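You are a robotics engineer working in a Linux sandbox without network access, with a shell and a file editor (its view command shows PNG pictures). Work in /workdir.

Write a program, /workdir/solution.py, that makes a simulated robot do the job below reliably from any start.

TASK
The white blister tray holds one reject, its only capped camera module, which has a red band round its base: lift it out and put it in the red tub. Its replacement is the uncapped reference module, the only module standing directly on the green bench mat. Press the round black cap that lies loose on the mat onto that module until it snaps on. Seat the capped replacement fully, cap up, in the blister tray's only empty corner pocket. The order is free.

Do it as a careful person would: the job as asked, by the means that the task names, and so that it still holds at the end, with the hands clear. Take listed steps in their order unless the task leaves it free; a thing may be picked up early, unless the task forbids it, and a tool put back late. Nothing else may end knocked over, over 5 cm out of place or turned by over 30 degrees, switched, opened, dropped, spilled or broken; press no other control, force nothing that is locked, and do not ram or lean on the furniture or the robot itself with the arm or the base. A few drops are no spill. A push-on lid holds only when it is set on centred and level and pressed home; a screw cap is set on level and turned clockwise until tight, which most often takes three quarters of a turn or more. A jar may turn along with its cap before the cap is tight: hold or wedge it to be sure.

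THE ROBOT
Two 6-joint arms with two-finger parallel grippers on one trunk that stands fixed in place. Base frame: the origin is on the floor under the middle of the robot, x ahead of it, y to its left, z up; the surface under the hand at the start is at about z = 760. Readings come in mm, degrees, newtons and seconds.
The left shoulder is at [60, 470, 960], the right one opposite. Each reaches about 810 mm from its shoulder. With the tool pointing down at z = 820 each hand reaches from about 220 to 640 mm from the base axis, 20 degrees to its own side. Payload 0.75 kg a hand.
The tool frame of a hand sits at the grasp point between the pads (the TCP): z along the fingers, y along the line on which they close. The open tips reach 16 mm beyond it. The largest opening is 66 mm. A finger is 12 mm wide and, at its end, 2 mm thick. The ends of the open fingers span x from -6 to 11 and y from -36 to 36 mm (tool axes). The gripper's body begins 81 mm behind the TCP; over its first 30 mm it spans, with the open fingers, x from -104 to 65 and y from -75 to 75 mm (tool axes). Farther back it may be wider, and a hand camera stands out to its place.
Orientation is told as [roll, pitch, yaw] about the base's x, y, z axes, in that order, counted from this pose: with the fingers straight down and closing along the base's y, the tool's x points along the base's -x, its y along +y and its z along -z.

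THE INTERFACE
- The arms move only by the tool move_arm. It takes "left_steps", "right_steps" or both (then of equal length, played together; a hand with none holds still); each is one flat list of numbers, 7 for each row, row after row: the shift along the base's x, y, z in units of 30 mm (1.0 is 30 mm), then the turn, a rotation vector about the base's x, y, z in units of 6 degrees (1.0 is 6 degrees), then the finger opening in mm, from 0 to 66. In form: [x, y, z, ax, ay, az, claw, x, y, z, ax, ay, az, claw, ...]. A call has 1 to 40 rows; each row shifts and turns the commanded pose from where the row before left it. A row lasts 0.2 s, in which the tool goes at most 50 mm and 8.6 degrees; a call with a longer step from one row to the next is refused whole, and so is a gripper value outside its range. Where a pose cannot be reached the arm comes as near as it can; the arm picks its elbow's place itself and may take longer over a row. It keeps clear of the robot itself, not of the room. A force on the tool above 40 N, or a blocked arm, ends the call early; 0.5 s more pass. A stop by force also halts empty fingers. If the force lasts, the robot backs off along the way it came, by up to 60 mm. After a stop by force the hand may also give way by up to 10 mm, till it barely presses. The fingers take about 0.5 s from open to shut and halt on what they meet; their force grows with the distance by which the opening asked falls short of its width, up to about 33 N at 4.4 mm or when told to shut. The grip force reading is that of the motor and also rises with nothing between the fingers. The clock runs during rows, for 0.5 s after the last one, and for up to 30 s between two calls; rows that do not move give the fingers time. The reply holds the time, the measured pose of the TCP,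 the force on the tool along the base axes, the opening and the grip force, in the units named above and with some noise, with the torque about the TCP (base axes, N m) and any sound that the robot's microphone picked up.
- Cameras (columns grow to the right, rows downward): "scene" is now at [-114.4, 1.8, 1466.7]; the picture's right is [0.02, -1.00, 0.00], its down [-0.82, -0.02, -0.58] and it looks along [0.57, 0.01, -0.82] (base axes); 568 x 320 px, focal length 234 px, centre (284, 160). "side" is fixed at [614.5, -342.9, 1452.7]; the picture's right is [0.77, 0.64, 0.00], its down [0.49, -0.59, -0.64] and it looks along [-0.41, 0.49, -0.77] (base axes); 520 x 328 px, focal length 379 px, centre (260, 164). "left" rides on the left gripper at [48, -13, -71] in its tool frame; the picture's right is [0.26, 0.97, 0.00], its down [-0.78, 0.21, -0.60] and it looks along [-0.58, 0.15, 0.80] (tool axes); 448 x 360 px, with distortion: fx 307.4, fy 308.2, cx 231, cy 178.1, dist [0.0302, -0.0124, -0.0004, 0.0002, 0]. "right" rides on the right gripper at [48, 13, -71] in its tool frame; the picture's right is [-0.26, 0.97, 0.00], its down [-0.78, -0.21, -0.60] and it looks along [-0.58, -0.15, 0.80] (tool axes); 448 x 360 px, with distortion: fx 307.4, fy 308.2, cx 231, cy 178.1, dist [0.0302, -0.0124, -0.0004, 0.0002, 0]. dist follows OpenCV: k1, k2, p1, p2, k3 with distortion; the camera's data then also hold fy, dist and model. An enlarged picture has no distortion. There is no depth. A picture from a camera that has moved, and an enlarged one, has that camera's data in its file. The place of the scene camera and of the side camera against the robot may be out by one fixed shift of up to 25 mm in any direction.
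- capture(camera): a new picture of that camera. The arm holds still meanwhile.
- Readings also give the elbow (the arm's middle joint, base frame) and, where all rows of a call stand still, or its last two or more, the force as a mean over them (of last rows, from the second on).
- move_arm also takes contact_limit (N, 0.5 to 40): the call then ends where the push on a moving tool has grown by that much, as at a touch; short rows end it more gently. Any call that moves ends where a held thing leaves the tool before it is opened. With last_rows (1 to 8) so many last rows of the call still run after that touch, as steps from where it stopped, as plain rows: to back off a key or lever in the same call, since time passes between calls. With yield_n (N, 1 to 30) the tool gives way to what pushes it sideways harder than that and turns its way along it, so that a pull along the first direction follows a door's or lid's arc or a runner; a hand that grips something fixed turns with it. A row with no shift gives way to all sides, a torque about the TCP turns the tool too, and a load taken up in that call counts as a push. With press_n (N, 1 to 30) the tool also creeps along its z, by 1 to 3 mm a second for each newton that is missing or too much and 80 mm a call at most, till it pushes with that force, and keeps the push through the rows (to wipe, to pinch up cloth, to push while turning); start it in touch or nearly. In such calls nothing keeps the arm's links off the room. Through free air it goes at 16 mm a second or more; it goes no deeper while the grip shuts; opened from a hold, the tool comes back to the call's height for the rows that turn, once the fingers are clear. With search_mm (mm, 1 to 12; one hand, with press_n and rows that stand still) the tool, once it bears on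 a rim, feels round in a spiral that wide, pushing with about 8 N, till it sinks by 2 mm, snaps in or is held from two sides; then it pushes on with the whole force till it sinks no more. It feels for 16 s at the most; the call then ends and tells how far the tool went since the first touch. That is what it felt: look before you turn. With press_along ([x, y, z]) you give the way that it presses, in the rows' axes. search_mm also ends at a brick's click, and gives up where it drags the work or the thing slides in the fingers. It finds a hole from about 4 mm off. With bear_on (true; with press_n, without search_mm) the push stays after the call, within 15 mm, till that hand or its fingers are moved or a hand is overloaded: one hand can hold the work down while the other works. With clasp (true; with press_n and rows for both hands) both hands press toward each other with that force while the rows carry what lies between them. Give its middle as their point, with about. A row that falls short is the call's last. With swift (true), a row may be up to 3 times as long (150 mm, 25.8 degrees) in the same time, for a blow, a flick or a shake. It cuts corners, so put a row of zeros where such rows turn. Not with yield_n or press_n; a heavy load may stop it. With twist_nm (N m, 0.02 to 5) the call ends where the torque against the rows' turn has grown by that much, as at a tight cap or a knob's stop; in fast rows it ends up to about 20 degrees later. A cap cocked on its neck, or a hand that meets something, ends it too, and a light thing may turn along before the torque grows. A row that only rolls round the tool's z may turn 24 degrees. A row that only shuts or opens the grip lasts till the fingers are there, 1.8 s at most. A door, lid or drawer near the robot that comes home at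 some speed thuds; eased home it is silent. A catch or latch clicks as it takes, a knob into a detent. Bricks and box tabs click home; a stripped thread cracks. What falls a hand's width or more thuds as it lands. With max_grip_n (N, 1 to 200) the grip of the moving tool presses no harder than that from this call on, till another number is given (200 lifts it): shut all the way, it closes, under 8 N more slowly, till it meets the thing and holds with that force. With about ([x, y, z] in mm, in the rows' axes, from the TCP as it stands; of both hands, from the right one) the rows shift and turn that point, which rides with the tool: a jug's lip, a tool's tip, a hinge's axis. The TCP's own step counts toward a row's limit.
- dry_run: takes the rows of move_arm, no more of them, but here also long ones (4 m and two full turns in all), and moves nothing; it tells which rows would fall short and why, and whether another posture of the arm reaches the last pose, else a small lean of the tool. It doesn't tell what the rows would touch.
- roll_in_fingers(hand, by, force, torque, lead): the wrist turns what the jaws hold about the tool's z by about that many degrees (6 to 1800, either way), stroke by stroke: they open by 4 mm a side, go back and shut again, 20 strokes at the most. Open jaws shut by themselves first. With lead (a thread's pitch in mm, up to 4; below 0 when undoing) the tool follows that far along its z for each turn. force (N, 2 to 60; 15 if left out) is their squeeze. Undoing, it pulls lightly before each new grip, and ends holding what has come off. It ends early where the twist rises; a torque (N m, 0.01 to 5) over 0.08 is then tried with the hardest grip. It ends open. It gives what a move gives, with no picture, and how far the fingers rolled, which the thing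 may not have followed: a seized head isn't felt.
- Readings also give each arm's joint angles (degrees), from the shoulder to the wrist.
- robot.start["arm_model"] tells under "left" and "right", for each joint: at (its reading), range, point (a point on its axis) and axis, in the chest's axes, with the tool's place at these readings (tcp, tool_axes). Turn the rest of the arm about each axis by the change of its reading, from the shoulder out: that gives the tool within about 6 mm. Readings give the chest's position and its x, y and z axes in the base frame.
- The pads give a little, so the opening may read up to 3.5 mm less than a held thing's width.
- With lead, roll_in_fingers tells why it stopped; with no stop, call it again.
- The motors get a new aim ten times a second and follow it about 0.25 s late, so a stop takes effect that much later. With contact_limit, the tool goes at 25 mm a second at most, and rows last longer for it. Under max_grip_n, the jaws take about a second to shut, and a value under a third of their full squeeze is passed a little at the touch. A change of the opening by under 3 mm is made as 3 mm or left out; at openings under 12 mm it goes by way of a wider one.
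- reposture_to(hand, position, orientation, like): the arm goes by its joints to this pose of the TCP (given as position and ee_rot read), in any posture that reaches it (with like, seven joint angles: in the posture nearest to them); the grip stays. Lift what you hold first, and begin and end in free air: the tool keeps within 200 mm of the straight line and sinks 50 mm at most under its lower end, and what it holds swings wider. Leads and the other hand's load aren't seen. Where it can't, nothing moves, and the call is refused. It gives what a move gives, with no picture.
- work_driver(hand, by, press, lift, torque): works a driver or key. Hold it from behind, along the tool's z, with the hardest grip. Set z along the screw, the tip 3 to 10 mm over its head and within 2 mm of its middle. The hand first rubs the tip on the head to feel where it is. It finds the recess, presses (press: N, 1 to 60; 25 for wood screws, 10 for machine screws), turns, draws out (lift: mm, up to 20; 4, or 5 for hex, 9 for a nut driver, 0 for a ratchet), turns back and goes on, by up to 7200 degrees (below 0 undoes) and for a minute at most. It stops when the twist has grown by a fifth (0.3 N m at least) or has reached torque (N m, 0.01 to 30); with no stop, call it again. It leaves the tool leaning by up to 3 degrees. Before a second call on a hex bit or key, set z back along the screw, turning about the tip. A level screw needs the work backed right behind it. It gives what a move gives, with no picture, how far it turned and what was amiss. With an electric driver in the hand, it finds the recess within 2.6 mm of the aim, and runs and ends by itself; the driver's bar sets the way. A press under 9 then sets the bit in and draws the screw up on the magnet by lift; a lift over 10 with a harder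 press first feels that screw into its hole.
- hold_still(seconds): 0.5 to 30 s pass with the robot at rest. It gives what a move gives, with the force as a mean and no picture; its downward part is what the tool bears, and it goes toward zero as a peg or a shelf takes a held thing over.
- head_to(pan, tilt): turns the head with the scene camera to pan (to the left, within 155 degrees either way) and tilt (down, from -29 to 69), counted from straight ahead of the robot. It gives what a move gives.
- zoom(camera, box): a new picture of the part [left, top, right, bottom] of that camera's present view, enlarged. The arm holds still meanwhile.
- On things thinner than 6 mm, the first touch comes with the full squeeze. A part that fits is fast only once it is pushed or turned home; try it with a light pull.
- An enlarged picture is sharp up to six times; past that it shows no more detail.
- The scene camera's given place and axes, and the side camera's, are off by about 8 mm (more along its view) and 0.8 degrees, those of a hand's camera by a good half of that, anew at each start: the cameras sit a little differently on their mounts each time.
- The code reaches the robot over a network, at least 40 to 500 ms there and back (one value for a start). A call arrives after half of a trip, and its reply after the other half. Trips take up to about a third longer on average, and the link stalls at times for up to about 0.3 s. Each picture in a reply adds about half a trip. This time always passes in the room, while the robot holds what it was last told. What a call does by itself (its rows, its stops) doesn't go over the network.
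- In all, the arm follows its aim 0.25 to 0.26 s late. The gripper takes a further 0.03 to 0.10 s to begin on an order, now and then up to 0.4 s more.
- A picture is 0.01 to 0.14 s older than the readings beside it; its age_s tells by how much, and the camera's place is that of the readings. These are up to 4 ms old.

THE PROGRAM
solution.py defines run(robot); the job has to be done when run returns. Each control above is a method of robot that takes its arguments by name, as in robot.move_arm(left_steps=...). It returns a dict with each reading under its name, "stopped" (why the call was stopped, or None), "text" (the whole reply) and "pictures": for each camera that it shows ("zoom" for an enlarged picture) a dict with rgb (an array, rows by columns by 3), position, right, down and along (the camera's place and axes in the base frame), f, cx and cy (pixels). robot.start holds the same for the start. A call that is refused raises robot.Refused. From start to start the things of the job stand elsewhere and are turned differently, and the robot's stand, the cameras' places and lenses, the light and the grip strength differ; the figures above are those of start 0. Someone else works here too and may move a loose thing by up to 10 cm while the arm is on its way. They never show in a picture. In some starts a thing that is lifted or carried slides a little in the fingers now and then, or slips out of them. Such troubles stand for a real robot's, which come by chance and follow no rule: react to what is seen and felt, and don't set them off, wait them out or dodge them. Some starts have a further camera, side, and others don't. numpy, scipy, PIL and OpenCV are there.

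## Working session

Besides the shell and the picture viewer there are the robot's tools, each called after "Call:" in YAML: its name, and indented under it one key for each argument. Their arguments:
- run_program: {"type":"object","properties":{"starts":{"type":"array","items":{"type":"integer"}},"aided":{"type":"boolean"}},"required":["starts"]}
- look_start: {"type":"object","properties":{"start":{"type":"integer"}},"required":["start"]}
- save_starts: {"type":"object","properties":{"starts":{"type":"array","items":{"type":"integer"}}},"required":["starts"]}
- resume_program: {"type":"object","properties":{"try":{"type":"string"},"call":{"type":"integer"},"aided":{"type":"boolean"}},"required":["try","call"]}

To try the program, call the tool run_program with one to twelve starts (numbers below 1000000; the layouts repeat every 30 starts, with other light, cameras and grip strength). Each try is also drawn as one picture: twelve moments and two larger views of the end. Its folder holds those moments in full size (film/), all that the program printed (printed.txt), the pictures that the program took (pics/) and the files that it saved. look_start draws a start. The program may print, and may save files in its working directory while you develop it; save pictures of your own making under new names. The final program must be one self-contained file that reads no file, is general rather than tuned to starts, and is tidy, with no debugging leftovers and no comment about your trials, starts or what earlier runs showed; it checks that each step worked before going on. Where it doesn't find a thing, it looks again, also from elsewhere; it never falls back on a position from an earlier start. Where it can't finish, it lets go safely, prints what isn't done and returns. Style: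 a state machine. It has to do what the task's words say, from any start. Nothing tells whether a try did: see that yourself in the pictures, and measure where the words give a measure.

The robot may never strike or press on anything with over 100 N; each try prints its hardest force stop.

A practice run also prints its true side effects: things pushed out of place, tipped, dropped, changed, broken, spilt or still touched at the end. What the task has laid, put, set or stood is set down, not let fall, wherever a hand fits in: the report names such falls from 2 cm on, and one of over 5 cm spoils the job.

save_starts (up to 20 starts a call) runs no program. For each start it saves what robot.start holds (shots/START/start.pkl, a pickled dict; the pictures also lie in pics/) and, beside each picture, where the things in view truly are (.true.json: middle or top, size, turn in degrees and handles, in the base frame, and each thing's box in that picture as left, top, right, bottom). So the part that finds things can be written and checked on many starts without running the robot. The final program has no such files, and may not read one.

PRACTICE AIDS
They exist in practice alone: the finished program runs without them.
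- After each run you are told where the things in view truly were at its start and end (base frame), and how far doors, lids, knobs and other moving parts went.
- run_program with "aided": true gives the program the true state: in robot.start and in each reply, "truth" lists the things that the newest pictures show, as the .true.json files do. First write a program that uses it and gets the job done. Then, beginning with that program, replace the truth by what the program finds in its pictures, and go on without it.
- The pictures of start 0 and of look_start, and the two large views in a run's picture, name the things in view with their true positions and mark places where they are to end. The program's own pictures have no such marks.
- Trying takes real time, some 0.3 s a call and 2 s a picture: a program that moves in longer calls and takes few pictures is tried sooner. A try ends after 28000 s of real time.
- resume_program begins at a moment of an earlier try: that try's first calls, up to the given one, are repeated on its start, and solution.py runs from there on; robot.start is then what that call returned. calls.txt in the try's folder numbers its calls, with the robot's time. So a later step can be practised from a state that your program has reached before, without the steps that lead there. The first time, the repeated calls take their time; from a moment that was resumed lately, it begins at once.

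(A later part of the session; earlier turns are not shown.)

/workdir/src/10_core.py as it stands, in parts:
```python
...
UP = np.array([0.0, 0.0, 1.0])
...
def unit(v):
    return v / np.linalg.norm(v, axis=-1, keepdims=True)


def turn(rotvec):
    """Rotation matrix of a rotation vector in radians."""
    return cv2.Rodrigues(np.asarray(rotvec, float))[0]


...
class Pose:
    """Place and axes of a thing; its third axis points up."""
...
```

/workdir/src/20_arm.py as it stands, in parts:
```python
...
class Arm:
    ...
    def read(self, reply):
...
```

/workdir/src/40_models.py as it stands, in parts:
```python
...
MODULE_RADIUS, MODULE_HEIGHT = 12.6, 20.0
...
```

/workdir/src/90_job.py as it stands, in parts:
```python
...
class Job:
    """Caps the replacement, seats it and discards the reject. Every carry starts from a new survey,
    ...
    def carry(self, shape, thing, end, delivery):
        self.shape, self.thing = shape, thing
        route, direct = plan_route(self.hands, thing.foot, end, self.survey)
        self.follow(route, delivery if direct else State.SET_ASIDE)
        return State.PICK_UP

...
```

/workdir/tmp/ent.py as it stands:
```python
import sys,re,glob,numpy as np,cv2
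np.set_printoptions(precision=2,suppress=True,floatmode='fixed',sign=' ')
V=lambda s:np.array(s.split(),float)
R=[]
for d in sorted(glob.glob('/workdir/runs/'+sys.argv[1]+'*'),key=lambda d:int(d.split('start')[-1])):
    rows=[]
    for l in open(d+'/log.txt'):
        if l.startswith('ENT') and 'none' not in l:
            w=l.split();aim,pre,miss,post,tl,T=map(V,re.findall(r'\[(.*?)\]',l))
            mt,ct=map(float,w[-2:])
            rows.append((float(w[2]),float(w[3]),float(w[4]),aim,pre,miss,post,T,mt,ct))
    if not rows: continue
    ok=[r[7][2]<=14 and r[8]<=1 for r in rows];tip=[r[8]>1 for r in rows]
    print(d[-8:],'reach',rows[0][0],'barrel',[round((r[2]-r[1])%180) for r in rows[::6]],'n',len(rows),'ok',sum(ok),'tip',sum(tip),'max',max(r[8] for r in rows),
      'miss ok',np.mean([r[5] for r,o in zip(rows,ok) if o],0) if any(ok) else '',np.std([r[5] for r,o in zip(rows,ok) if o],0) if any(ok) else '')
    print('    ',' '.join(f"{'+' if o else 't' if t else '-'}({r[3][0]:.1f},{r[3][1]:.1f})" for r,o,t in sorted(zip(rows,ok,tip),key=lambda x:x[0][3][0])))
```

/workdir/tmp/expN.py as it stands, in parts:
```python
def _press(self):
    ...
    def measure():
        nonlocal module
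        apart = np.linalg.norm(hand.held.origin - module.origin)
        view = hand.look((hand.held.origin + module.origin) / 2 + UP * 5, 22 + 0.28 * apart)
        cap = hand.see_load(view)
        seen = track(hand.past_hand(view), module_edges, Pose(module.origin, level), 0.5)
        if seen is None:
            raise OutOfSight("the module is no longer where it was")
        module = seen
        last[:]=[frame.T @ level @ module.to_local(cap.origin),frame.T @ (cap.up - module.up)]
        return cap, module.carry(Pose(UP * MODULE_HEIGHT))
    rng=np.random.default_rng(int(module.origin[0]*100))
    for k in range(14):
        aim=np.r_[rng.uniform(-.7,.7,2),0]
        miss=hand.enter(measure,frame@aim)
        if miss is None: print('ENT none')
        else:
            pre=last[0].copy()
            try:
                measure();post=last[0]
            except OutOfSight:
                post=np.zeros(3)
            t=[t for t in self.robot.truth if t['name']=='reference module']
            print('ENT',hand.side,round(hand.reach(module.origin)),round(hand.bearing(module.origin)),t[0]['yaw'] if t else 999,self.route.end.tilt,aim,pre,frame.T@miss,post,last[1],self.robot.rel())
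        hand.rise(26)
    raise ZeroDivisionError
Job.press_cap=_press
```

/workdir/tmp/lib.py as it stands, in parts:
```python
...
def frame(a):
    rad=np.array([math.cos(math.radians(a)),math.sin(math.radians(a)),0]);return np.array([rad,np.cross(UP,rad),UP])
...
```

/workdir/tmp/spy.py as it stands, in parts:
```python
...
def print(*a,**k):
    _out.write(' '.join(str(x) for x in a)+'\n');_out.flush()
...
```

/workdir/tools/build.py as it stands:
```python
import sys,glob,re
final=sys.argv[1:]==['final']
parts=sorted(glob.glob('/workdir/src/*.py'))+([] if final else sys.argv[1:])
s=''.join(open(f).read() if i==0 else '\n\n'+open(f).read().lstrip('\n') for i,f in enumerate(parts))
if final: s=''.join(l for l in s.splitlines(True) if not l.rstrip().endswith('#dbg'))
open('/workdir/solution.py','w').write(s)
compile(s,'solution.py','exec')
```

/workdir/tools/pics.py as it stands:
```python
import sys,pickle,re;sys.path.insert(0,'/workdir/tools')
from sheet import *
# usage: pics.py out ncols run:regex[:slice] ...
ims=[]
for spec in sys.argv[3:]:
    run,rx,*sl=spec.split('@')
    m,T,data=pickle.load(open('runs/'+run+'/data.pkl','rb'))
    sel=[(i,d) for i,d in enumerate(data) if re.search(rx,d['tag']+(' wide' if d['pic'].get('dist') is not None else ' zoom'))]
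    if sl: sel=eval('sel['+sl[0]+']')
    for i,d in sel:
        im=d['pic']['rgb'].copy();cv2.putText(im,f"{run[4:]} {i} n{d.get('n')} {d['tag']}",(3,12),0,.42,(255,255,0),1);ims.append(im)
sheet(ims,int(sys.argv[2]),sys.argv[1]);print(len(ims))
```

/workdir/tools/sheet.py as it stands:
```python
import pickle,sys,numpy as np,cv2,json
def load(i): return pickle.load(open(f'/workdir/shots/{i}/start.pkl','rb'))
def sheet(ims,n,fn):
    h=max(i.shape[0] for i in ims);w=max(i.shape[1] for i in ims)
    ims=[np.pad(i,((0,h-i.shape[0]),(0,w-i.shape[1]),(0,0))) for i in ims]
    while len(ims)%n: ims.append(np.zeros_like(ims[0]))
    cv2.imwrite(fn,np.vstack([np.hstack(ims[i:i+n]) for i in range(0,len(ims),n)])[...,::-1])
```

```bash
cd /workdir; awk '/stopped 56/{f=1} f' runs/024_start13/log.txt | grep -vE 'adv|snk|identify|tub |darkened' | sed 's/  */ /g;s/\[ /[/g' | cut -c1-130 | head -120; python3 tools/pics.py tmp/a.png 5 '024_start13@PICK_UP@9:34'
```

```text
 !! stopped 56 stopped in row 3 (left hand): the held thing left the tool; the commanded pose is now the measured one
PRESS_CAP: the left arm was stopped: stopped in row 3 (left hand): the held thing left the tool; the commanded pose is now the mea
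== RECOVER t=54
== LET_GO t=55
== SURVEY t=59
survey [479.90 -6.79 771.00] [287.58 227.68 759.99] uncapped module[453 244] None[458 206]
route left 1.7 PRESS_CAP [(477, -15, 16), (453, 0, 16)]
== PICK_UP t=62
 cand loose cap [471.85 193.73 765.71] [469.77 197.29 765.93] [-0.03 0.01 1.00] 0.28
 tumbled [483.17 186.05 745.83] [-0.64 0.69 0.34] 0.37
 cand loose cap [468.85 235.73 765.71] [460.19 236.51 781.11] [0.01 -0.01 1.00] 0.45
 tumbled [465.86 235.10 772.63] [-0.15 -0.01 0.99] 0.52
PICK_UP: the loose cap is no longer where it was
== RECOVER t=80
== LET_GO t=80
== SURVEY t=85
survey [479.91 -6.80 771.00] [287.82 228.07 759.99] uncapped module[453 244] None[458 206]
route left 1.7 PRESS_CAP [(477, -15, 16), (453, 0, 16)]
== PICK_UP t=88
 cand loose cap [457.55 241.06 778.88] [457.87 240.08 777.07] [-0.03 -0.01 1.00] 0.35
 tumbled [459.22 238.57 774.64] [-0.08 0.17 0.98] 0.53
PICK_UP: the loose cap is no longer where it was
== RECOVER t=101
== LET_GO t=101
== SURVEY t=106
survey [479.91 -6.80 771.00] [287.68 227.87 759.99] uncapped module[453 244] None[458 206]
route left 1.7 PRESS_CAP [(477, -15, 16), (453, 0, 16)]
== PICK_UP t=109
 cand loose cap [457.29 240.99 780.46] [455.70 241.40 777.06] [-0.00 -0.04 1.00] 0.34
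 tumbled [460.45 238.19 765.97] [0.08 -0.36 0.93] 0.49
route left 1.9 SET_ASIDE [(477, -43, -2), (469, 0, 22)]
 take [-21.46 11.85 43.84] [0.10 -0.36 0.93] (16, 0.38)
 take [-11.09 6.75 30.59] [0.13 -0.36 0.92] (16, 0.44)
 take [-8.72 3.96 18.98] [0.12 -0.35 0.93] (16, 0.46)
 take [-4.28 2.49 10.79] [0.15 -0.33 0.93] (16, 0.51)
 take [-0.21 -0.07 1.91] [0.18 -0.29 0.94] (16, 0.48)
 take [0.75 -0.29 -0.30] [0.18 -0.26 0.95] (16, 0.5)
== SET_ASIDE t=141
 lower 3.7 [-2.10 3.70 5.60]
 lower 2.6 [-3.30 3.20 6.00]
 lower 1.6 [-4.90 6.40 7.70]
 lower 2.6 [-7.40 6.20 10.10]
 lower 1.2 [-9.20 7.80 14.10]
== SURVEY t=160
survey [479.91 -6.79 771.00] [287.58 227.75 759.99] uncapped module[392 196] None[458 208]
route left 0.5 PRESS_CAP [(476, 0, 16), (430, -15, 16)]
== PICK_UP t=163
 cand loose cap [466.92 197.23 769.64] [469.13 195.38 760.76] [0.00 -0.03 1.00] 0.31
 tumbled [468.94 195.68 758.13] [0.11 -0.12 0.99] 0.42
 cand loose cap [403.92 192.73 769.64] [397.75 199.77 780.27] [0.04 -0.02 1.00] 0.33
 tumbled [402.04 194.14 777.03] [0.08 -0.10 -0.99] 0.62
route left 29.2 SET_ASIDE [(457, -30, -26), (452, -30, 38)]
 take [-43.08 1.99 23.97] [0.09 -0.10 -0.99] (8, 0.75)
 take [-25.99 7.30 19.64] [0.08 -0.08 -0.99] (3, 0.73)
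 take [-17.26 7.14 13.58] [0.07 -0.03 -1.00] (3, 0.7)
 take [-9.45 2.75 8.20] [0.03 -0.05 -1.00] (3, 0.66)
 take [-2.03 0.24 -1.22] [-0.04 0.01 -1.00] (3, 0.72)
== SET_ASIDE t=194
 lower 3.3 [-4.40 0.90 5.20]
 lower 2.7 [-2.30 1.10 6.90]
 lower 0.1 [-7.90 -0.90 10.20]
== SURVEY t=210
survey [479.91 -6.80 771.00] [287.57 227.75 759.99] None[446 344]
route left 0.0 SET_ASIDE [(406, 0, 14), (452, 0, 14)]
== PICK_UP t=214
 cand uncapped module [451.92 326.23 769.64] [439.74 333.37 769.07] [-0.01 -0.01 1.00] 0.07
 tumbled [461.75 316.76 769.20] [-0.42 0.75 -0.51] 0.71
route left 15.5 SET_ASIDE [(432, -37, 38), (331, 0, -34)]
 take [8.86 8.11 39.16] [-0.42 0.76 -0.49] (16, 0.56)
 take [12.84 9.79 28.08] [-0.43 0.76 -0.49] (16, 0.53)
 take [8.86 5.05 19.80] [-0.42 0.76 -0.49] (16, 0.53)
 take [4.69 1.70 10.59] [-0.42 0.76 -0.50] (16, 0.48)
 take [-0.20 1.88 0.39] [-0.44 0.75 -0.49] (16, 0.47)
== SET_ASIDE t=245
 lower 2.9 [-3.70 1.20 6.10]
 lower 0.1 [-0.40 -1.30 10.50]
== SURVEY t=260
survey [479.90 -6.80 771.00] [287.65 227.85 759.99] uncapped module[354 380] None[458 208]
route left 1.3 PRESS_CAP [(476, 0, 16), (308, 15, 16)]
== PICK_UP t=263
 cand loose cap [466.92 197.23 769.64] [468.94 195.45 760.61] [0.00 -0.03 1.00] 0.31
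 tumbled [466.63 196.98 770.79] [0.04 -0.00 -1.00] 0.59
route left 30.1 SET_ASIDE [(476, -30, 38), (433, -60, -34)]
 take [3.92 8.11 55.86] [0.04 0.04 -1.00] (8, 0.54)
 take [5.95 5.57 33.59] [0.03 0.04 -1.00] (8, 0.73)
 take [-1.57 4.55 21.44] [0.03 0.04 -1.00] (3, 0.68)
 take [4.17 1.74 11.46] [0.03 0.04 -1.00] (3, 0.69)
 take [-2.08 -0.46 0.08] [0.03 0.03 -1.00] (3, 0.62)
== SET_ASIDE t=297
 lower 4.8 [-5.70 5.60 5.10]
 lower 1.4 [-2.90 2.90 5.70]
== SURVEY t=312
survey [479.91 -6.80 771.00] [287.49 227.66 759.99] uncapped module[354 380] None[429 298]
route left 1.3 PRESS_CAP [(407, 0, 16), (308, 15, 16)]
== PICK_UP t=316
 cand loose cap [370.87 367.97 767.32] [357.90 366.90 787.33] [0.06 -0.02 1.00] 0.38
 tumbled [363.71 367.95 780.79] [0.05 -0.12 0.99] 0.51
route left 2.5 PRESS_CAP [(309, 15, 16), (308, 15, 16)]
PICK_UP: the loose cap is no longer where it was
== RECOVER t=334
== LET_GO t=334
== SURVEY t=338
survey [479.91 -6.79 771.00] [287.52 227.67 759.99] uncapped module[354 380]
route left 2.6 PRESS_CAP [(332, 0, 16), (308, 15, 16)]
== PICK_UP t=341
 cand loose cap [214.39 155.64 767.31] [211.88 143.61 745.63] [0.00 0.00 1.00] 0.06
 tumbled [215.68 145.37 728.07] [0.96 -0.13 0.24] 0.34
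 cand loose cap [353.89 85.14 767.31] [349.50 95.54 780.18] [-0.00 -0.03 1.00] 0.19
 tumbled [338.48 99.52 793.05] [-0.76 0.07 -0.65] 0.59
route left 19.2 SET_ASIDE [(447, 48, 38), (456, -30, -26)]
PICK_UP: the loose cap is no longer where it was
== RECOVER t=360
== LET_GO t=360
== SURVEY t=364
survey [479.91 -6.80 771.00] [287.51 227.69 759.99] uncapped module[354 380] None[429 298]
route left 1.3 PRESS_CAP [(407, 0, 16), (308, 15, 16)]
== PICK_UP t=367
 cand loose cap [372.37 369.47 767.32] [361.16 366.35 783.33] [0.02 0.03 1.00] 0.31
 tumbled [363.92 368.05 780.90] [0.05 -0.12 0.99] 0.49
route left 2.5 PRESS_CAP [(309, 15, 16), (308, 15, 16)]
25
```

View /workdir/tmp/a.png

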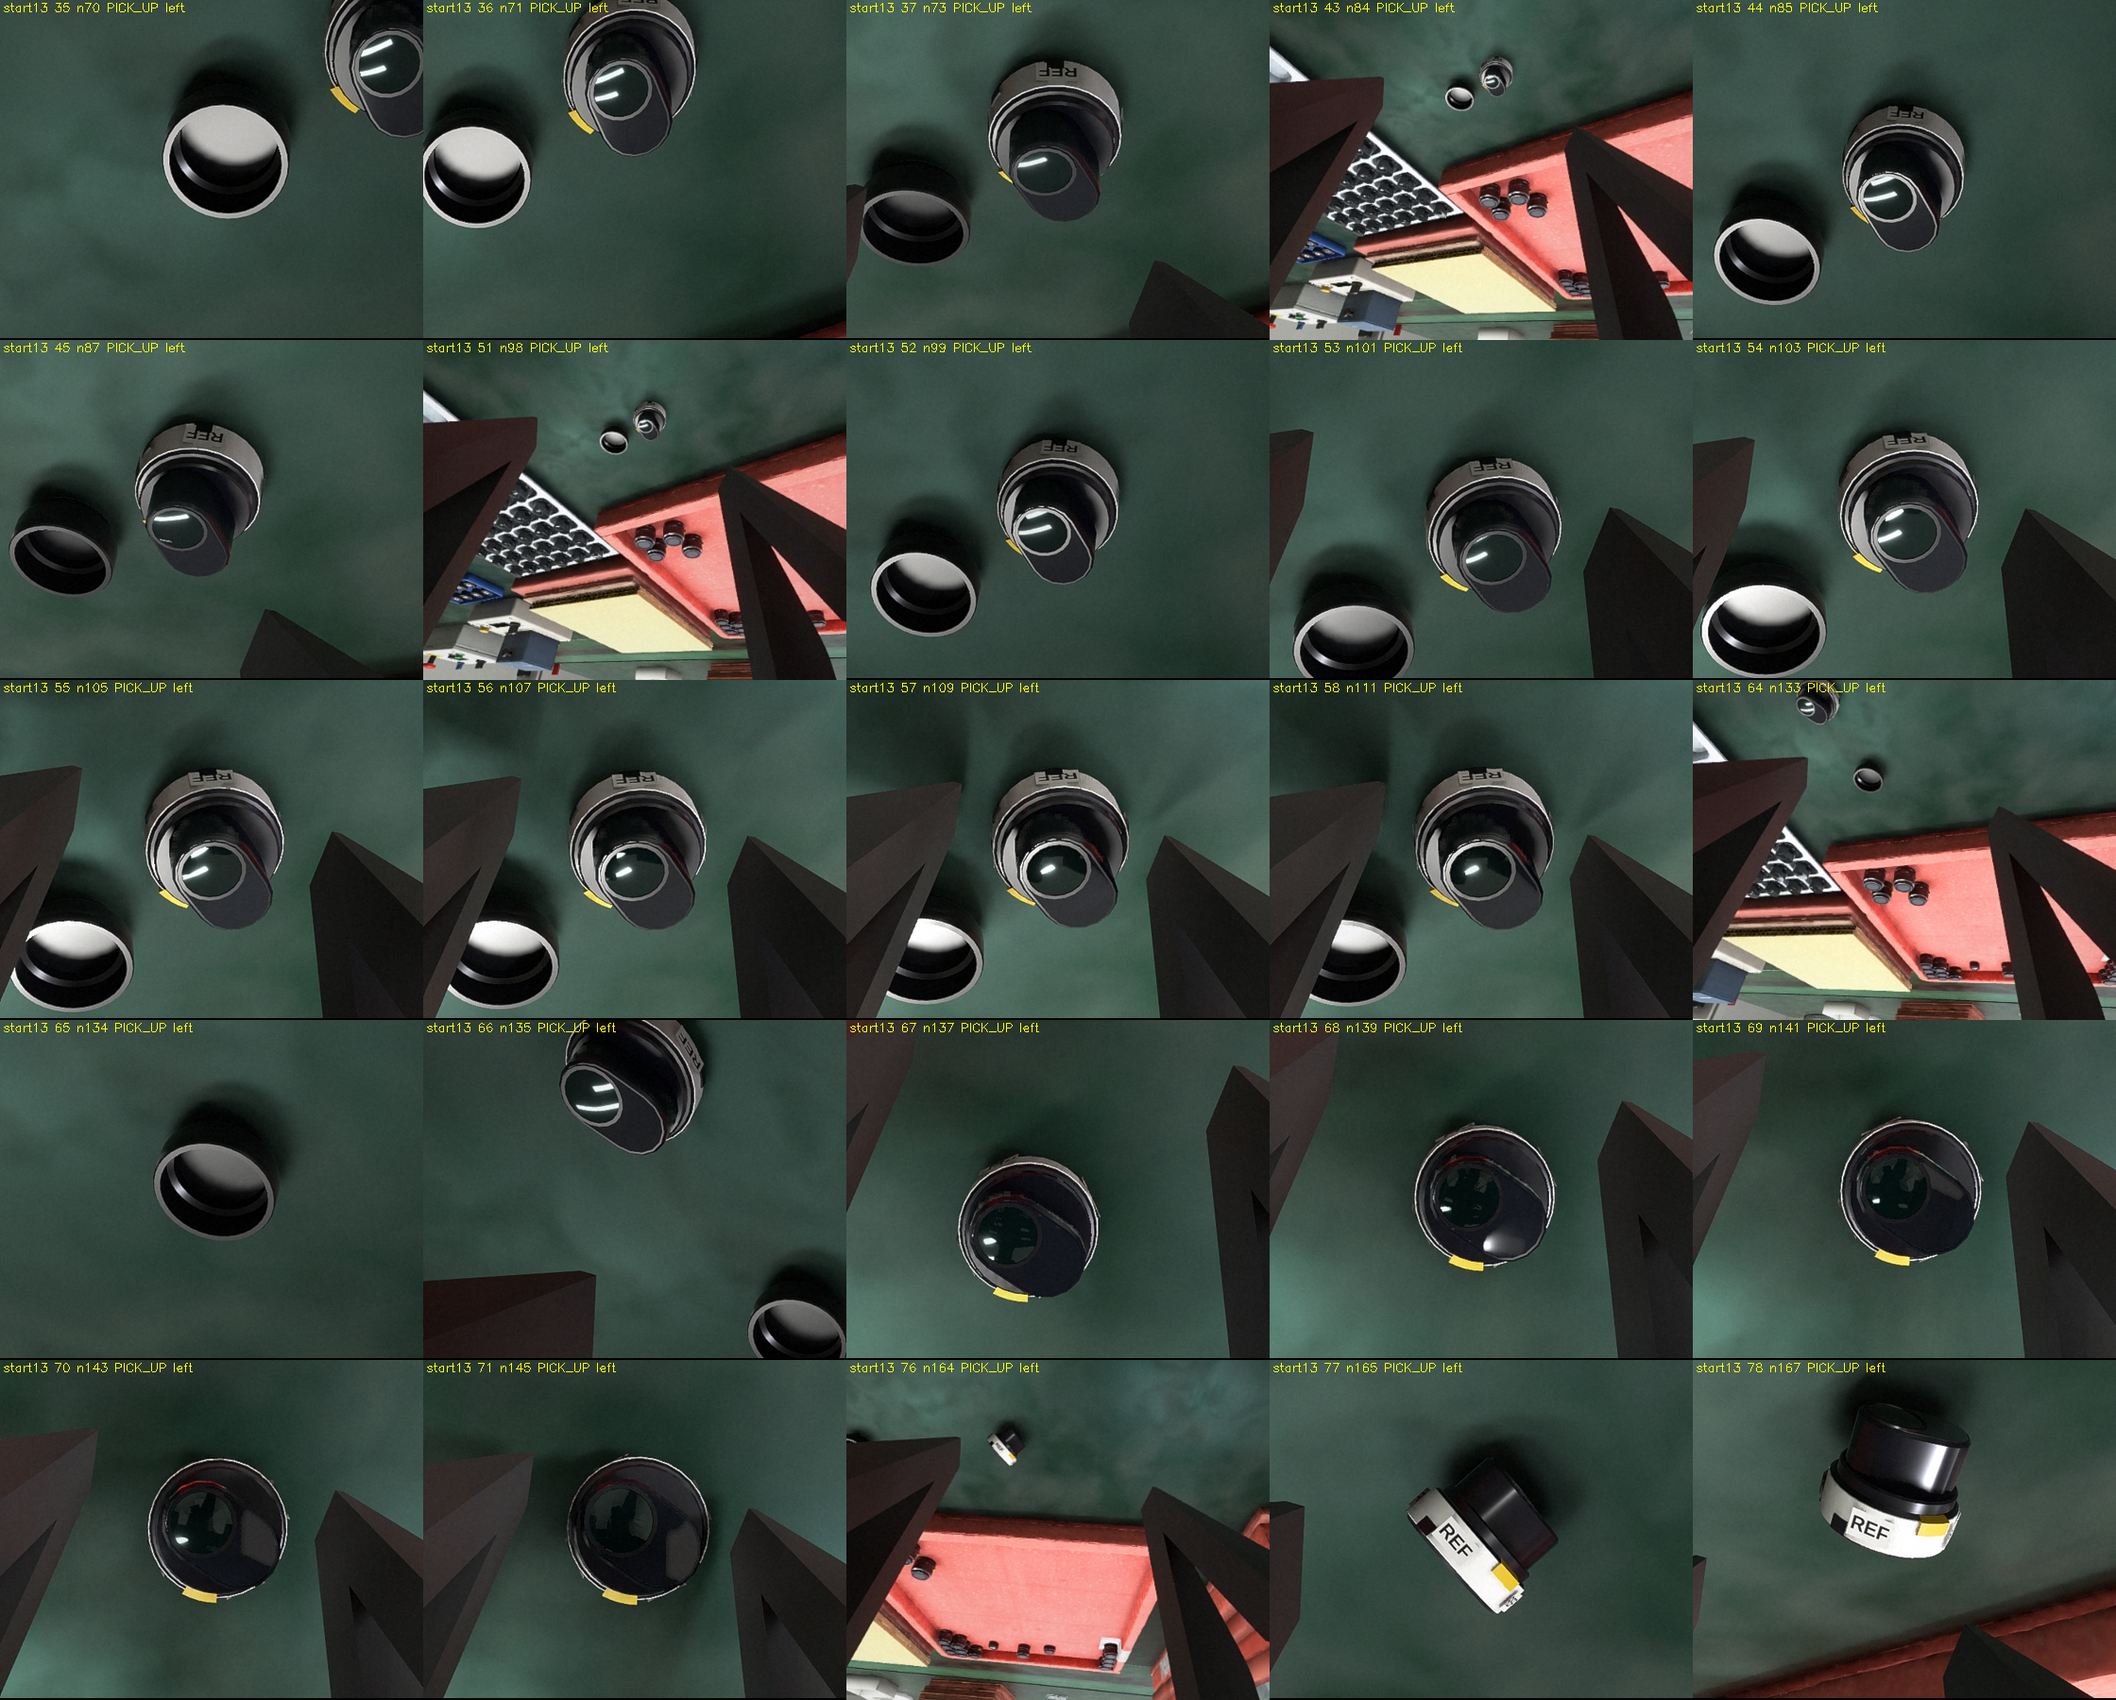

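```bash
cd /workdir; python3 - <<'E'
s=open('tmp/expN.py').read()
s=s.replace("        return cap, module.carry(Pose(UP * MODULE_HEIGHT))","        top=module.carry(Pose(UP * MODULE_HEIGHT))\n        return cap, Pose(top.origin, turn(frame@unit(np.array([0.2,-0.45,0]))*math.radians(lean))@top.axes)")
s=s.replace("    last=[]","    last=[];lean=0")
s=s.replace("        aim=np.r_[","        lean=(6,10)[k%2]\n        aim=np.r_[")
s=s.replace("self.route.end.tilt,aim","lean,aim")
s=s.replace("Job.press_cap=_press","""def _wrap(self):
    try: _press(self)
    except Setback as e: print('ENDED',e);raise ZeroDivisionError
Job.press_cap=_wrap
ENTRY_DEPTH=3.5""")
open('tmp/expN.py','w').write(s)
s=open('tmp/ent.py').read()
s=s.replace("mt,ct))","mt,ct,int(w[5])))").replace("else '-'}(","else '-'}{r[10]}(")
open('tmp/ent.py','w').write(s)
E
python3 tools/build.py tmp/expN.py tmp/spy.py
```

```text
(no output)
```

Call:
run_program:
  starts: [3,12,13,16]
  aided: true

```text
start 3: the program ran to its end; ended at 227 s after 235 calls; force stops 0; side effects: reference module/cap is still touched; picture: runs/025_start3/film.png
truly, at the start (base frame, mm): red-banded reject module middle [432.0, -153.0, 771.0], turned -90.0 degrees; reject tub middle [366.0, 79.0, 777.0], turned 25.0 degrees; reference module middle [515.0, 64.0, 770.0], turned 44.0 degrees; fourth end pocket top [432.0, -86.0, 761.0], turned 90.0 degrees; round cap middle [432.0, -153.0, 778.0], turned -90.0 degrees; camera module middle [432.0, -220.0, 771.0], turned 90.0 degrees; camera module middle [431.0, -254.0, 771.0], turned 89.0 degrees; camera module middle [466.0, -221.0, 771.0], turned 88.0 degrees; round cap middle [470.0, 130.0, 766.0], turned -90.0 degrees; camera module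 middle [466.0, -254.0, 771.0], turned 85.0 degrees; camera module middle [500.0, -154.0, 771.0], turned 88.0 degrees; camera module middle [500.0, -120.0, 771.0], turned 90.0 degrees; camera module middle [499.0, -187.0, 771.0], turned 98.0 degrees; camera module middle [499.0, -86.0, 771.0], turned 91.0 degrees; camera module middle [500.0, -221.0, 771.0], turned 93.0 degrees; camera module middle [500.0, -255.0, 771.0], turned 97.0 degrees
truly, at the end (base frame, mm): red-banded reject module middle [432.0, -153.0, 771.0], turned -90.0 degrees; reject tub middle [366.0, 79.0, 777.0], turned 25.0 degrees; reference module middle [532.0, 54.0, 770.0], turned 29.0 degrees; fourth end pocket top [432.0, -86.0, 761.0], turned 90.0 degrees; round cap middle [531.0, 56.0, 802.0], turned -84.0 degrees; round cap middle [664.0, 34.0, 785.0], turned -150.0 degrees; camera module middle [664.0, 34.0, 778.0], turned -150.0 degrees; round cap middle [657.0, -1.0, 785.0], turned 80.0 degrees; camera module middle [657.0, -1.0, 778.0], turned 80.0 degrees; camera module middle [533.0, -86.0, 771.0], turned 89.0 degrees; camera module middle [499.0, -86.0, 771.0], turned 91.0 degrees; camera module middle [567.0, -86.0, 771.0], turned 85.0 degrees; camera module middle [601.0, -86.0, 771.0], turned 96.0 degrees; round cap middle [698.0, 42.0, 785.0], turned -145.0 degrees; round cap middle [689.0, -3.0, 785.0], turned -140.0 degrees; camera module middle [698.0, 42.0, 778.0], turned -145.0 degrees

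start 12: the program ran to its end; ended at 188 s after 219 calls; force stops 0; side effects: reference module/cap is still touched; picture: runs/025_start12/film.png
truly, at the start (base frame, mm): red-banded reject module middle [382.0, -203.0, 771.0], turned -90.0 degrees; reject tub middle [307.0, 25.0, 777.0], turned -52.0 degrees; reference module middle [498.0, 50.0, 770.0], turned 11.0 degrees; fourth end pocket top [382.0, -136.0, 761.0], turned 90.0 degrees; round cap middle [420.0, 80.0, 766.0], turned -90.0 degrees; camera module middle [416.0, -271.0, 771.0], turned 88.0 degrees; camera module middle [416.0, -304.0, 771.0], turned 85.0 degrees; camera module middle [450.0, -271.0, 771.0], turned 93.0 degrees; camera module middle [382.0, -270.0, 771.0], turned 90.0 degrees; camera module middle [450.0, -305.0, 771.0], turned 97.0 degrees; camera module middle [381.0, -305.0, 771.0], turned 89.0 degrees; round cap middle [382.0, -203.0, 778.0], turned -90.0 degrees; camera module middle [449.0, -237.0, 771.0], turned 98.0 degrees; camera module middle [484.0, -271.0, 771.0], turned 90.0 degrees; camera module middle [483.0, -304.0, 771.0], turned 86.0 degrees; camera module middle [483.0, -237.0, 771.0], turned 98.0 degrees
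truly, at the end (base frame, mm): red-banded reject module middle [382.0, -203.0, 771.0], turned -90.0 degrees; reject tub middle [307.0, 25.0, 777.0], turned -52.0 degrees; reference module middle [509.0, 45.0, 770.0], turned 12.0 degrees; fourth end pocket top [382.0, -136.0, 761.0], turned 90.0 degrees; round cap middle [510.0, 44.0, 802.0], turned -87.0 degrees; round cap middle [614.0, -16.0, 785.0], turned -150.0 degrees; camera module middle [614.0, -16.0, 778.0], turned -150.0 degrees; round cap middle [607.0, -51.0, 785.0], turned 80.0 degrees; camera module middle [607.0, -51.0, 778.0], turned 80.0 degrees; round cap middle [648.0, -8.0, 785.0], turned -145.0 degrees; camera module middle [648.0, -8.0, 778.0], turned -145.0 degrees; round cap middle [639.0, -53.0, 785.0], turned -140.0 degrees; camera module middle [639.0, -53.0, 778.0], turned -140.0 degrees; camera module middle [517.0, -136.0, 771.0], turned 85.0 degrees; camera module middle [483.0, -136.0, 771.0], turned 89.0 degrees; camera module middle [551.0, -136.0, 771.0], turned 96.0 degrees

start 13: the program ran to its end; ended at 115 s after 127 calls; force stops 0; side effects: none; picture: runs/025_start13/film.png
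truly, at the start (base frame, mm): red-banded reject module middle [382.0, -3.0, 771.0], turned -90.0 degrees; reject tub middle [307.0, 215.0, 777.0], turned -131.0 degrees; reference module middle [474.0, 231.0, 770.0], turned 85.0 degrees; fourth end pocket top [382.0, 64.0, 761.0], turned 90.0 degrees; round cap middle [382.0, -3.0, 778.0], turned -90.0 degrees; camera module middle [382.0, -70.0, 771.0], turned 90.0 degrees; camera module middle [381.0, -104.0, 771.0], turned 89.0 degrees; camera module middle [416.0, -71.0, 771.0], turned 88.0 degrees; camera module middle [416.0, -104.0, 771.0], turned 85.0 degrees; camera module middle [450.0, -71.0, 771.0], turned 93.0 degrees; camera module middle [449.0, -37.0, 771.0], turned 98.0 degrees; camera module middle [450.0, -105.0, 771.0], turned 97.0 degrees; camera module middle [450.0, -4.0, 771.0], turned 88.0 degrees; camera module middle [450.0, 30.0, 771.0], turned 90.0 degrees; camera module middle [484.0, -71.0, 771.0], turned 90.0 degrees; camera module middle [483.0, -37.0, 771.0], turned 98.0 degrees
truly, at the end (base frame, mm): red-banded reject module middle [382.0, -3.0, 771.0], turned -90.0 degrees; reject tub middle [307.0, 215.0, 777.0], turned -131.0 degrees; reference module middle [482.0, 230.0, 770.0], turned 86.0 degrees; fourth end pocket top [382.0, 64.0, 761.0], turned 90.0 degrees; round cap middle [479.0, 234.0, 781.0], turned -105.0 degrees; round cap middle [614.0, 184.0, 785.0], turned -150.0 degrees; camera module middle [614.0, 184.0, 778.0], turned -150.0 degrees; round cap middle [607.0, 149.0, 785.0], turned 80.0 degrees; camera module middle [607.0, 149.0, 778.0], turned 80.0 degrees; camera module middle [483.0, 64.0, 771.0], turned 89.0 degrees; camera module middle [449.0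, 64.0, 771.0], turned 91.0 degrees; camera module middle [517.0, 64.0, 771.0], turned 85.0 degrees; round cap middle [648.0, 192.0, 785.0], turned -145.0 degrees; camera module middle [648.0, 192.0, 778.0], turned -145.0 degrees; round cap middle [639.0, 147.0, 785.0], turned -140.0 degrees; camera module middle [551.0, 64.0, 771.0], turned 96.0 degrees

start 16: the program ran to its end; ended at 240 s after 228 calls; force stops 0; side effects: reference module/cap is still touched; picture: runs/025_start16/film.png
truly, at the start (base frame, mm): red-banded reject module middle [432.0, -153.0, 771.0], turned -90.0 degrees; reject tub middle [328.0, -34.0, 777.0], turned -15.0 degrees; reference module middle [493.0, 40.0, 770.0], turned -90.0 degrees; fourth end pocket top [432.0, -86.0, 761.0], turned 90.0 degrees; round cap middle [432.0, -153.0, 778.0], turned -90.0 degrees; camera module middle [432.0, -220.0, 771.0], turned 90.0 degrees; camera module middle [431.0, -255.0, 771.0], turned 89.0 degrees; camera module middle [466.0, -221.0, 771.0], turned 88.0 degrees; camera module middle [466.0, -254.0, 771.0], turned 85.0 degrees; camera module middle [499.0, -187.0, 771.0], turned 98.0 degrees; camera module middle [500.0, -154.0, 771.0], turned 88.0 degrees; camera module middle [500.0, -221.0, 771.0], turned 93.0 degrees; round cap middle [470.0, 130.0, 766.0], turned -90.0 degrees; camera module middle [500.0, -120.0, 771.0], turned 90.0 degrees; camera module middle [500.0, -255.0, 771.0], turned 97.0 degrees; camera module middle [499.0, -86.0, 771.0], turned 91.0 degrees
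truly, at the end (base frame, mm): red-banded reject module middle [432.0, -153.0, 771.0], turned -90.0 degrees; reject tub middle [328.0, -34.0, 777.0], turned -15.0 degrees; reference module middle [514.0, 37.0, 770.0], turned -102.0 degrees; fourth end pocket top [432.0, -86.0, 761.0], turned 90.0 degrees; round cap middle [515.0, 35.0, 811.0], turned -85.0 degrees; camera module middle [499.0, -86.0, 771.0], turned 91.0 degrees; camera module middle [533.0, -86.0, 771.0], turned 89.0 degrees; camera module middle [567.0, -86.0, 771.0], turned 85.0 degrees; round cap middle [657.0, -1.0, 785.0], turned 80.0 degrees; round cap middle [664.0, 34.0, 785.0], turned -150.0 degrees; camera module middle [657.0, -1.0, 778.0], turned 80.0 degrees; camera module middle [664.0, 34.0, 778.0], turned -150.0 degrees; camera module middle [601.0, -86.0, 771.0], turned 96.0 degrees; camera module middle [500.0, -120.0, 771.0], turned 90.0 degrees; camera module middle [534.0, -119.0, 771.0], turned 90.0 degrees; camera module middle [567.0, -120.0, 771.0], turned 90.0 degrees
```

```bash
cd /workdir; python3 tmp/ent.py 025; grep -h ENDED runs/025*/log.txt; grep -h '^ENT' runs/025_start3/log.txt | sed 's/  */ /g;s/\[ /[/g' | cut -c1-170
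```

```text
5_start3 reach 612.0 barrel [85, 71, 69] n 14 ok 14 tip 0 max 0.0 miss ok [ 0.08 -0.06 -0.10] [ 0.74  0.50  0.43]
     +10(-0.7,-0.6) +6(-0.4,0.4) +6(-0.4,0.6) +6(-0.2,-0.3) +6(-0.2,-0.0) +10(-0.0,0.3) +6(0.0,-0.5) +6(0.0,-0.4) +10(0.1,0.1) +10(0.1,-0.2) +10(0.2,0.6) +10(0.4,-0.2) +6(0.4,0.6) +10(0.5,-0.6)
_start12 reach 612.0 barrel [56, 56] n 9 ok 9 tip 0 max 0.0 miss ok [-0.12  0.23  0.19] [ 0.66  0.47  0.55]
     +6(-0.6,-0.1) +10(-0.5,0.7) +10(-0.1,0.1) +6(-0.0,0.5) +10(-0.0,-0.6) +6(0.3,-0.0) +6(0.4,-0.1) +10(0.6,0.2) +6(0.7,-0.3)
_start13 reach 476.0 barrel [115] n 5 ok 3 tip 1 max 10.0 miss ok [-0.18  0.35 -0.01] [ 0.27  0.25  0.66]
     t6(-0.0,-0.5) +10(0.2,0.7) +6(0.3,0.1) +10(0.3,0.2) -6(0.5,0.1)
_start16 reach 611.0 barrel [134, 126] n 12 ok 10 tip 2 max 7.0 miss ok [-0.18 -0.12 -0.32] [ 0.29  0.52  0.44]
     +6(-0.5,0.1) t6(-0.4,-0.7) t10(-0.1,-0.5) +10(-0.1,0.6) +10(0.1,0.6) +10(0.1,0.3) +6(0.2,0.0) +10(0.2,0.2) +6(0.2,-0.3) +6(0.6,0.3) +6(0.6,0.4) +6(0.6,0.0)
ENDED the left arm was stopped: stopped in row 2 (left hand): the held thing left the tool; the commanded pose is now the measured one
    except Setback as e: print('ENDED',e);raise ZeroDivisionError
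ENT left 612 -42 43.0 6 [-0.24 -0.26 0.00] [-2.54 -0.56 24.00] [0.06 0.15 0.81] [0.40 -0.62 17.66] [-0.09 -0.04 -0.01] T[0 0 13] 0 6
ENT left 614 -42 39.0 10 [0.15 -0.20 0.00] [-3.08 -0.82 23.70] [0.55 -0.48 0.07] [0.32 -0.95 17.01] [-0.16 -0.07 -0.02] T[-1 -1 12] 0 11
ENT left 617 -42 37.0 6 [-0.22 -0.01 0.00] [-2.73 -1.25 24.44] [0.40 -0.37 -0.39] [0.58 -0.23 16.61] [-0.08 -0.04 -0.01] T[0 0 12] 0 6
ENT left 617 -42 36.0 10 [0.14 0.05 0.00] [-1.96 -1.49 25.38] [-0.68 0.08 0.04] [0.45 0.34 17.03] [-0.16 -0.07 -0.02] T[0 1 12] 0 10
ENT left 617 -42 34.0 6 [-0.44 0.44 0.00] [-2.40 -1.31 24.60] [-0.12 -0.30 0.29] [0.59 1.11 17.27] [-0.08 -0.04 -0.01] T[1 1 13] 0 6
ENT left 617 -42 32.0 10 [-0.01 0.27 0.00] [-3.03 -0.61 24.99] [-1.02 -0.57 0.27] [0.49 -0.38 17.29] [-0.16 -0.08 -0.02] T[-1 0 12] 0 11
ENT left 617 -42 29.0 6 [-0.41 0.60 0.00] [-1.73 -1.71 24.62] [0.36 1.25 0.14] [0.93 1.93 17.16] [-0.09 -0.04 -0.01] T[2 1 12] 0 6
ENT left 618 -42 28.0 10 [-0.69 -0.57 0.00] [-2.53 -1.52 25.02] [1.02 -0.70 0.21] [0.68 -0.90 17.12] [-0.16 -0.07 -0.02] T[-1 0 12] 0 11
ENT left 619 -42 28.0 6 [0.04 -0.39 0.00] [-2.40 -1.11 24.97] [-0.37 -0.53 -0.41] [0.95 -0.76 16.39] [-0.08 -0.04 -0.01] T[0 -1 12] 0 6
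ENT left 621 -42 28.0 10 [0.18 0.61 0.00] [-3.11 -1.27 24.04] [-0.28 0.09 -0.76] [0.76 1.38 16.44] [-0.15 -0.08 -0.02] T[0 1 12] 0 10
ENT left 624 -41 28.0 6 [0.41 0.59 0.00] [-3.48 -1.76 24.46] [1.46 0.47 -0.02] [0.97 1.77 17.26] [-0.08 -0.04 -0.01] T[1 1 12] 0 6
ENT left 626 -42 28.0 10 [0.39 -0.25 0.00] [-2.23 -1.53 25.25] [-0.24 -0.22 -0.64] [0.64 0.22 16.43] [-0.16 -0.07 -0.02] T[0 0 11] 0 11
ENT left 626 -41 28.0 6 [0.03 -0.52 0.00] [-2.12 -1.25 24.37] [-1.03 0.06 -0.41] [0.75 -0.23 16.69] [-0.09 -0.04 -0.01] T[0 -1 12] 0 6
ENT left 629 -41 29.0 10 [0.51 -0.61 0.00] [-2.81 -1.67 24.36] [1.07 0.26 -0.66] [0.65 -0.23 16.77] [-0.16 -0.07 -0.02] T[0 0 12] 0 11
```

```bash
cd /workdir; grep -h '^ENT' runs/025_start13/log.txt runs/025_start16/log.txt | sed 's/  */ /g;s/\[ /[/g' | cut -c1-170;  grep -B12 -A1 'ENT none' runs/025_start12/log.txt | grep -E 'adv|ENT' | sed 's/  */ /g;s/\[ /[/g' | cut -c1-100 | head -24
```

```text
ENT left 476 -30 85.0 6 [-0.03 -0.47 0.00] [-1.45 -1.92 24.92] [1.51 0.30 2.29] [0.00 0.00 0.00] [-0.09 -0.04 -0.00] T[0 0 12] 10 6
ENT left 479 -30 83.0 10 [0.17 0.69 0.00] [-2.16 -1.62 24.32] [0.08 0.60 0.65] [0.34 0.74 17.41] [-0.15 -0.07 -0.01] T[-1 1 13] 0 10
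ENT left 480 -30 85.0 6 [0.50 0.13 0.00] [-1.59 -0.55 24.13] [1.06 0.42 2.38] [2.14 -0.11 19.29] [0.12 -0.03 -0.01] T[2 -1 15] 0 7
ENT none
ENT left 483 -30 85.0 6 [0.31 0.06 0.00] [-1.78 -1.08 25.32] [-0.08 0.45 -0.91] [0.73 0.04 15.96] [-0.07 -0.03 -0.00] T[0 0 11] 0 4
ENT left 486 -30 86.0 10 [0.31 0.19 0.00] [-1.33 -0.58 24.04] [-0.55 0.01 0.22] [0.80 -0.25 17.15] [-0.15 -0.06 -0.01] T[-1 0 12] 0 9
ENT left 611 -44 -90.0 6 [-0.39 -0.66 0.00] [-1.56 -1.24 23.95] [1.36 0.46 2.75] [7.00 0.36 11.96] [-0.11 -0.04 -0.00] T[0 -1 14] 7 6
ENT left 618 -44 -93.0 10 [0.08 0.61 0.00] [-2.01 -1.17 25.01] [-0.40 -0.46 -0.48] [0.83 -0.32 16.28] [-0.16 -0.06 -0.01] T[0 0 12] 0 10
ENT left 618 -44 -93.0 6 [0.58 0.40 0.00] [-1.47 -1.24 24.58] [-0.34 -0.79 -0.21] [1.63 -0.92 16.28] [-0.08 -0.04 -0.00] T[0 -1 12] 0 6
ENT left 617 -44 -93.0 10 [-0.15 -0.50 0.00] [-1.27 -1.24 25.02] [0.29 0.25 2.09] [3.65 0.22 14.41] [-0.17 -0.07 -0.01] T[-1 0 13] 6 10
ENT left 621 -44 -95.0 6 [0.64 0.01 0.00] [-0.99 -0.76 24.97] [-0.03 -0.07 0.07] [1.34 -0.72 16.38] [-0.09 -0.03 -0.00] T[0 0 12] 0 6
ENT left 623 -43 -96.0 10 [0.08 0.33 0.00] [-1.39 -1.09 24.67] [-0.67 0.29 -0.74] [0.53 0.12 16.29] [-0.13 -0.07 -0.01] T[0 1 12] 0 8
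ENT left 624 -43 -97.0 6 [0.16 0.00 0.00] [-1.98 -1.63 25.24] [0.17 -0.16 -0.74] [1.24 -0.46 16.05] [-0.09 -0.03 -0.00] T[0 0 11] 0 6
ENT left 627 -43 -99.0 10 [0.16 0.21 0.00] [-1.99 -2.12 24.88] [-0.48 0.71 -1.05] [0.51 0.17 16.48] [-0.17 -0.06 -0.01] T[-1 1 12] 0 10
ENT left 629 -43 -99.0 6 [0.56 0.30 0.00] [-2.71 -1.07 24.37] [0.02 -0.83 0.52] [1.39 -0.65 16.95] [-0.09 -0.03 -0.00] T[0 0 12] 0 6
ENT none
ENT left 629 -43 -99.0 6 [-0.48 0.13 0.00] [-1.41 -1.89 24.86] [-0.38 -0.47 -0.39] [0.52 0.36 16.45] [-0.10 -0.03 -0.00] T[-1 0 12] 0 6
ENT left 631 -43 -101.0 10 [-0.07 0.64 0.00] [-1.63 -1.19 25.01] [0.27 -0.09 -0.02] [0.95 -0.14 17.00] [-0.17 -0.07 -0.02] T[-1 0 12] 0 10
ENT left 632 -43 -102.0 6 [0.17 -0.31 0.00] [-1.93 -1.00 24.62] [-0.00 0.67 -0.12] [1.50 -0.33 16.68] [-0.09 -0.03 -0.00] T[0 0 12] 0 6
ENT none
 adv left [3.96 2.53 -10.85] [-0.54 0.98 0.55] 593
 adv left [4.49 0.93 -10.08] [-0.66 0.16 -0.02] 597
 adv left [3.63 0.93 -6.86] [-0.00 0.65 1.16] 600
 adv left [4.30 0.43 -9.26] [-0.06 -0.35 0.16] 605
ENT left 612 -44 12.0 6 [0.68 -0.29 0.00] [-2.26 -0.76 25.93] [-0.06 -0.35 0.16] [0.85 0.23 16.97] [
 adv left [5.14 1.69 -13.14] [0.02 -1.93 -0.46] 594
 adv left [4.09 3.90 -9.03] [-0.66 0.32 0.03] 598
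 adv left [3.49 0.95 -6.78] [0.97 0.21 -0.22] 601
ENT none
 adv left [3.65 1.65 -11.53] [-0.88 0.53 0.13] 595
 adv left [4.91 1.29 -9.83] [-0.23 0.93 -1.07] 599
 adv left [3.15 0.18 -5.65] [0.81 -0.08 0.65] 602
 adv left [2.00 2.46 -8.85] [0.23 0.27 1.45] 605
ENT left 613 -44 13.0 6 [-0.02 0.50 0.00] [-1.44 -1.22 25.47] [0.23 0.27 1.45] [0.79 1.05 18.06] [-0
 adv left [4.28 1.57 -11.79] [-0.09 1.73 0.49] 594
 adv left [4.27 0.48 -10.02] [-0.38 -0.87 -0.18] 599
 adv left [3.20 1.82 -6.53] [0.42 -0.37 0.03] 601
ENT none
 adv left [6.66 2.09 -11.13] [0.99 0.97 0.73] 596
 adv left [3.05 0.99 -10.30] [-0.36 -0.87 -0.30] 600
 adv left [3.38 2.19 -6.51] [-0.18 -0.74 -0.59] 603
 adv left [4.31 2.76 -7.55] [0.46 -0.22 0.35] 607
ENT left 615 -44 12.0 6 [0.32 -0.04 0.00] [-2.34 -1.83 24.33] [0.46 -0.22 0.35] [0.86 0.61 17.20] [-
 adv left [5.04 -0.06 -12.43] [0.05 0.03 -0.17] 597
```

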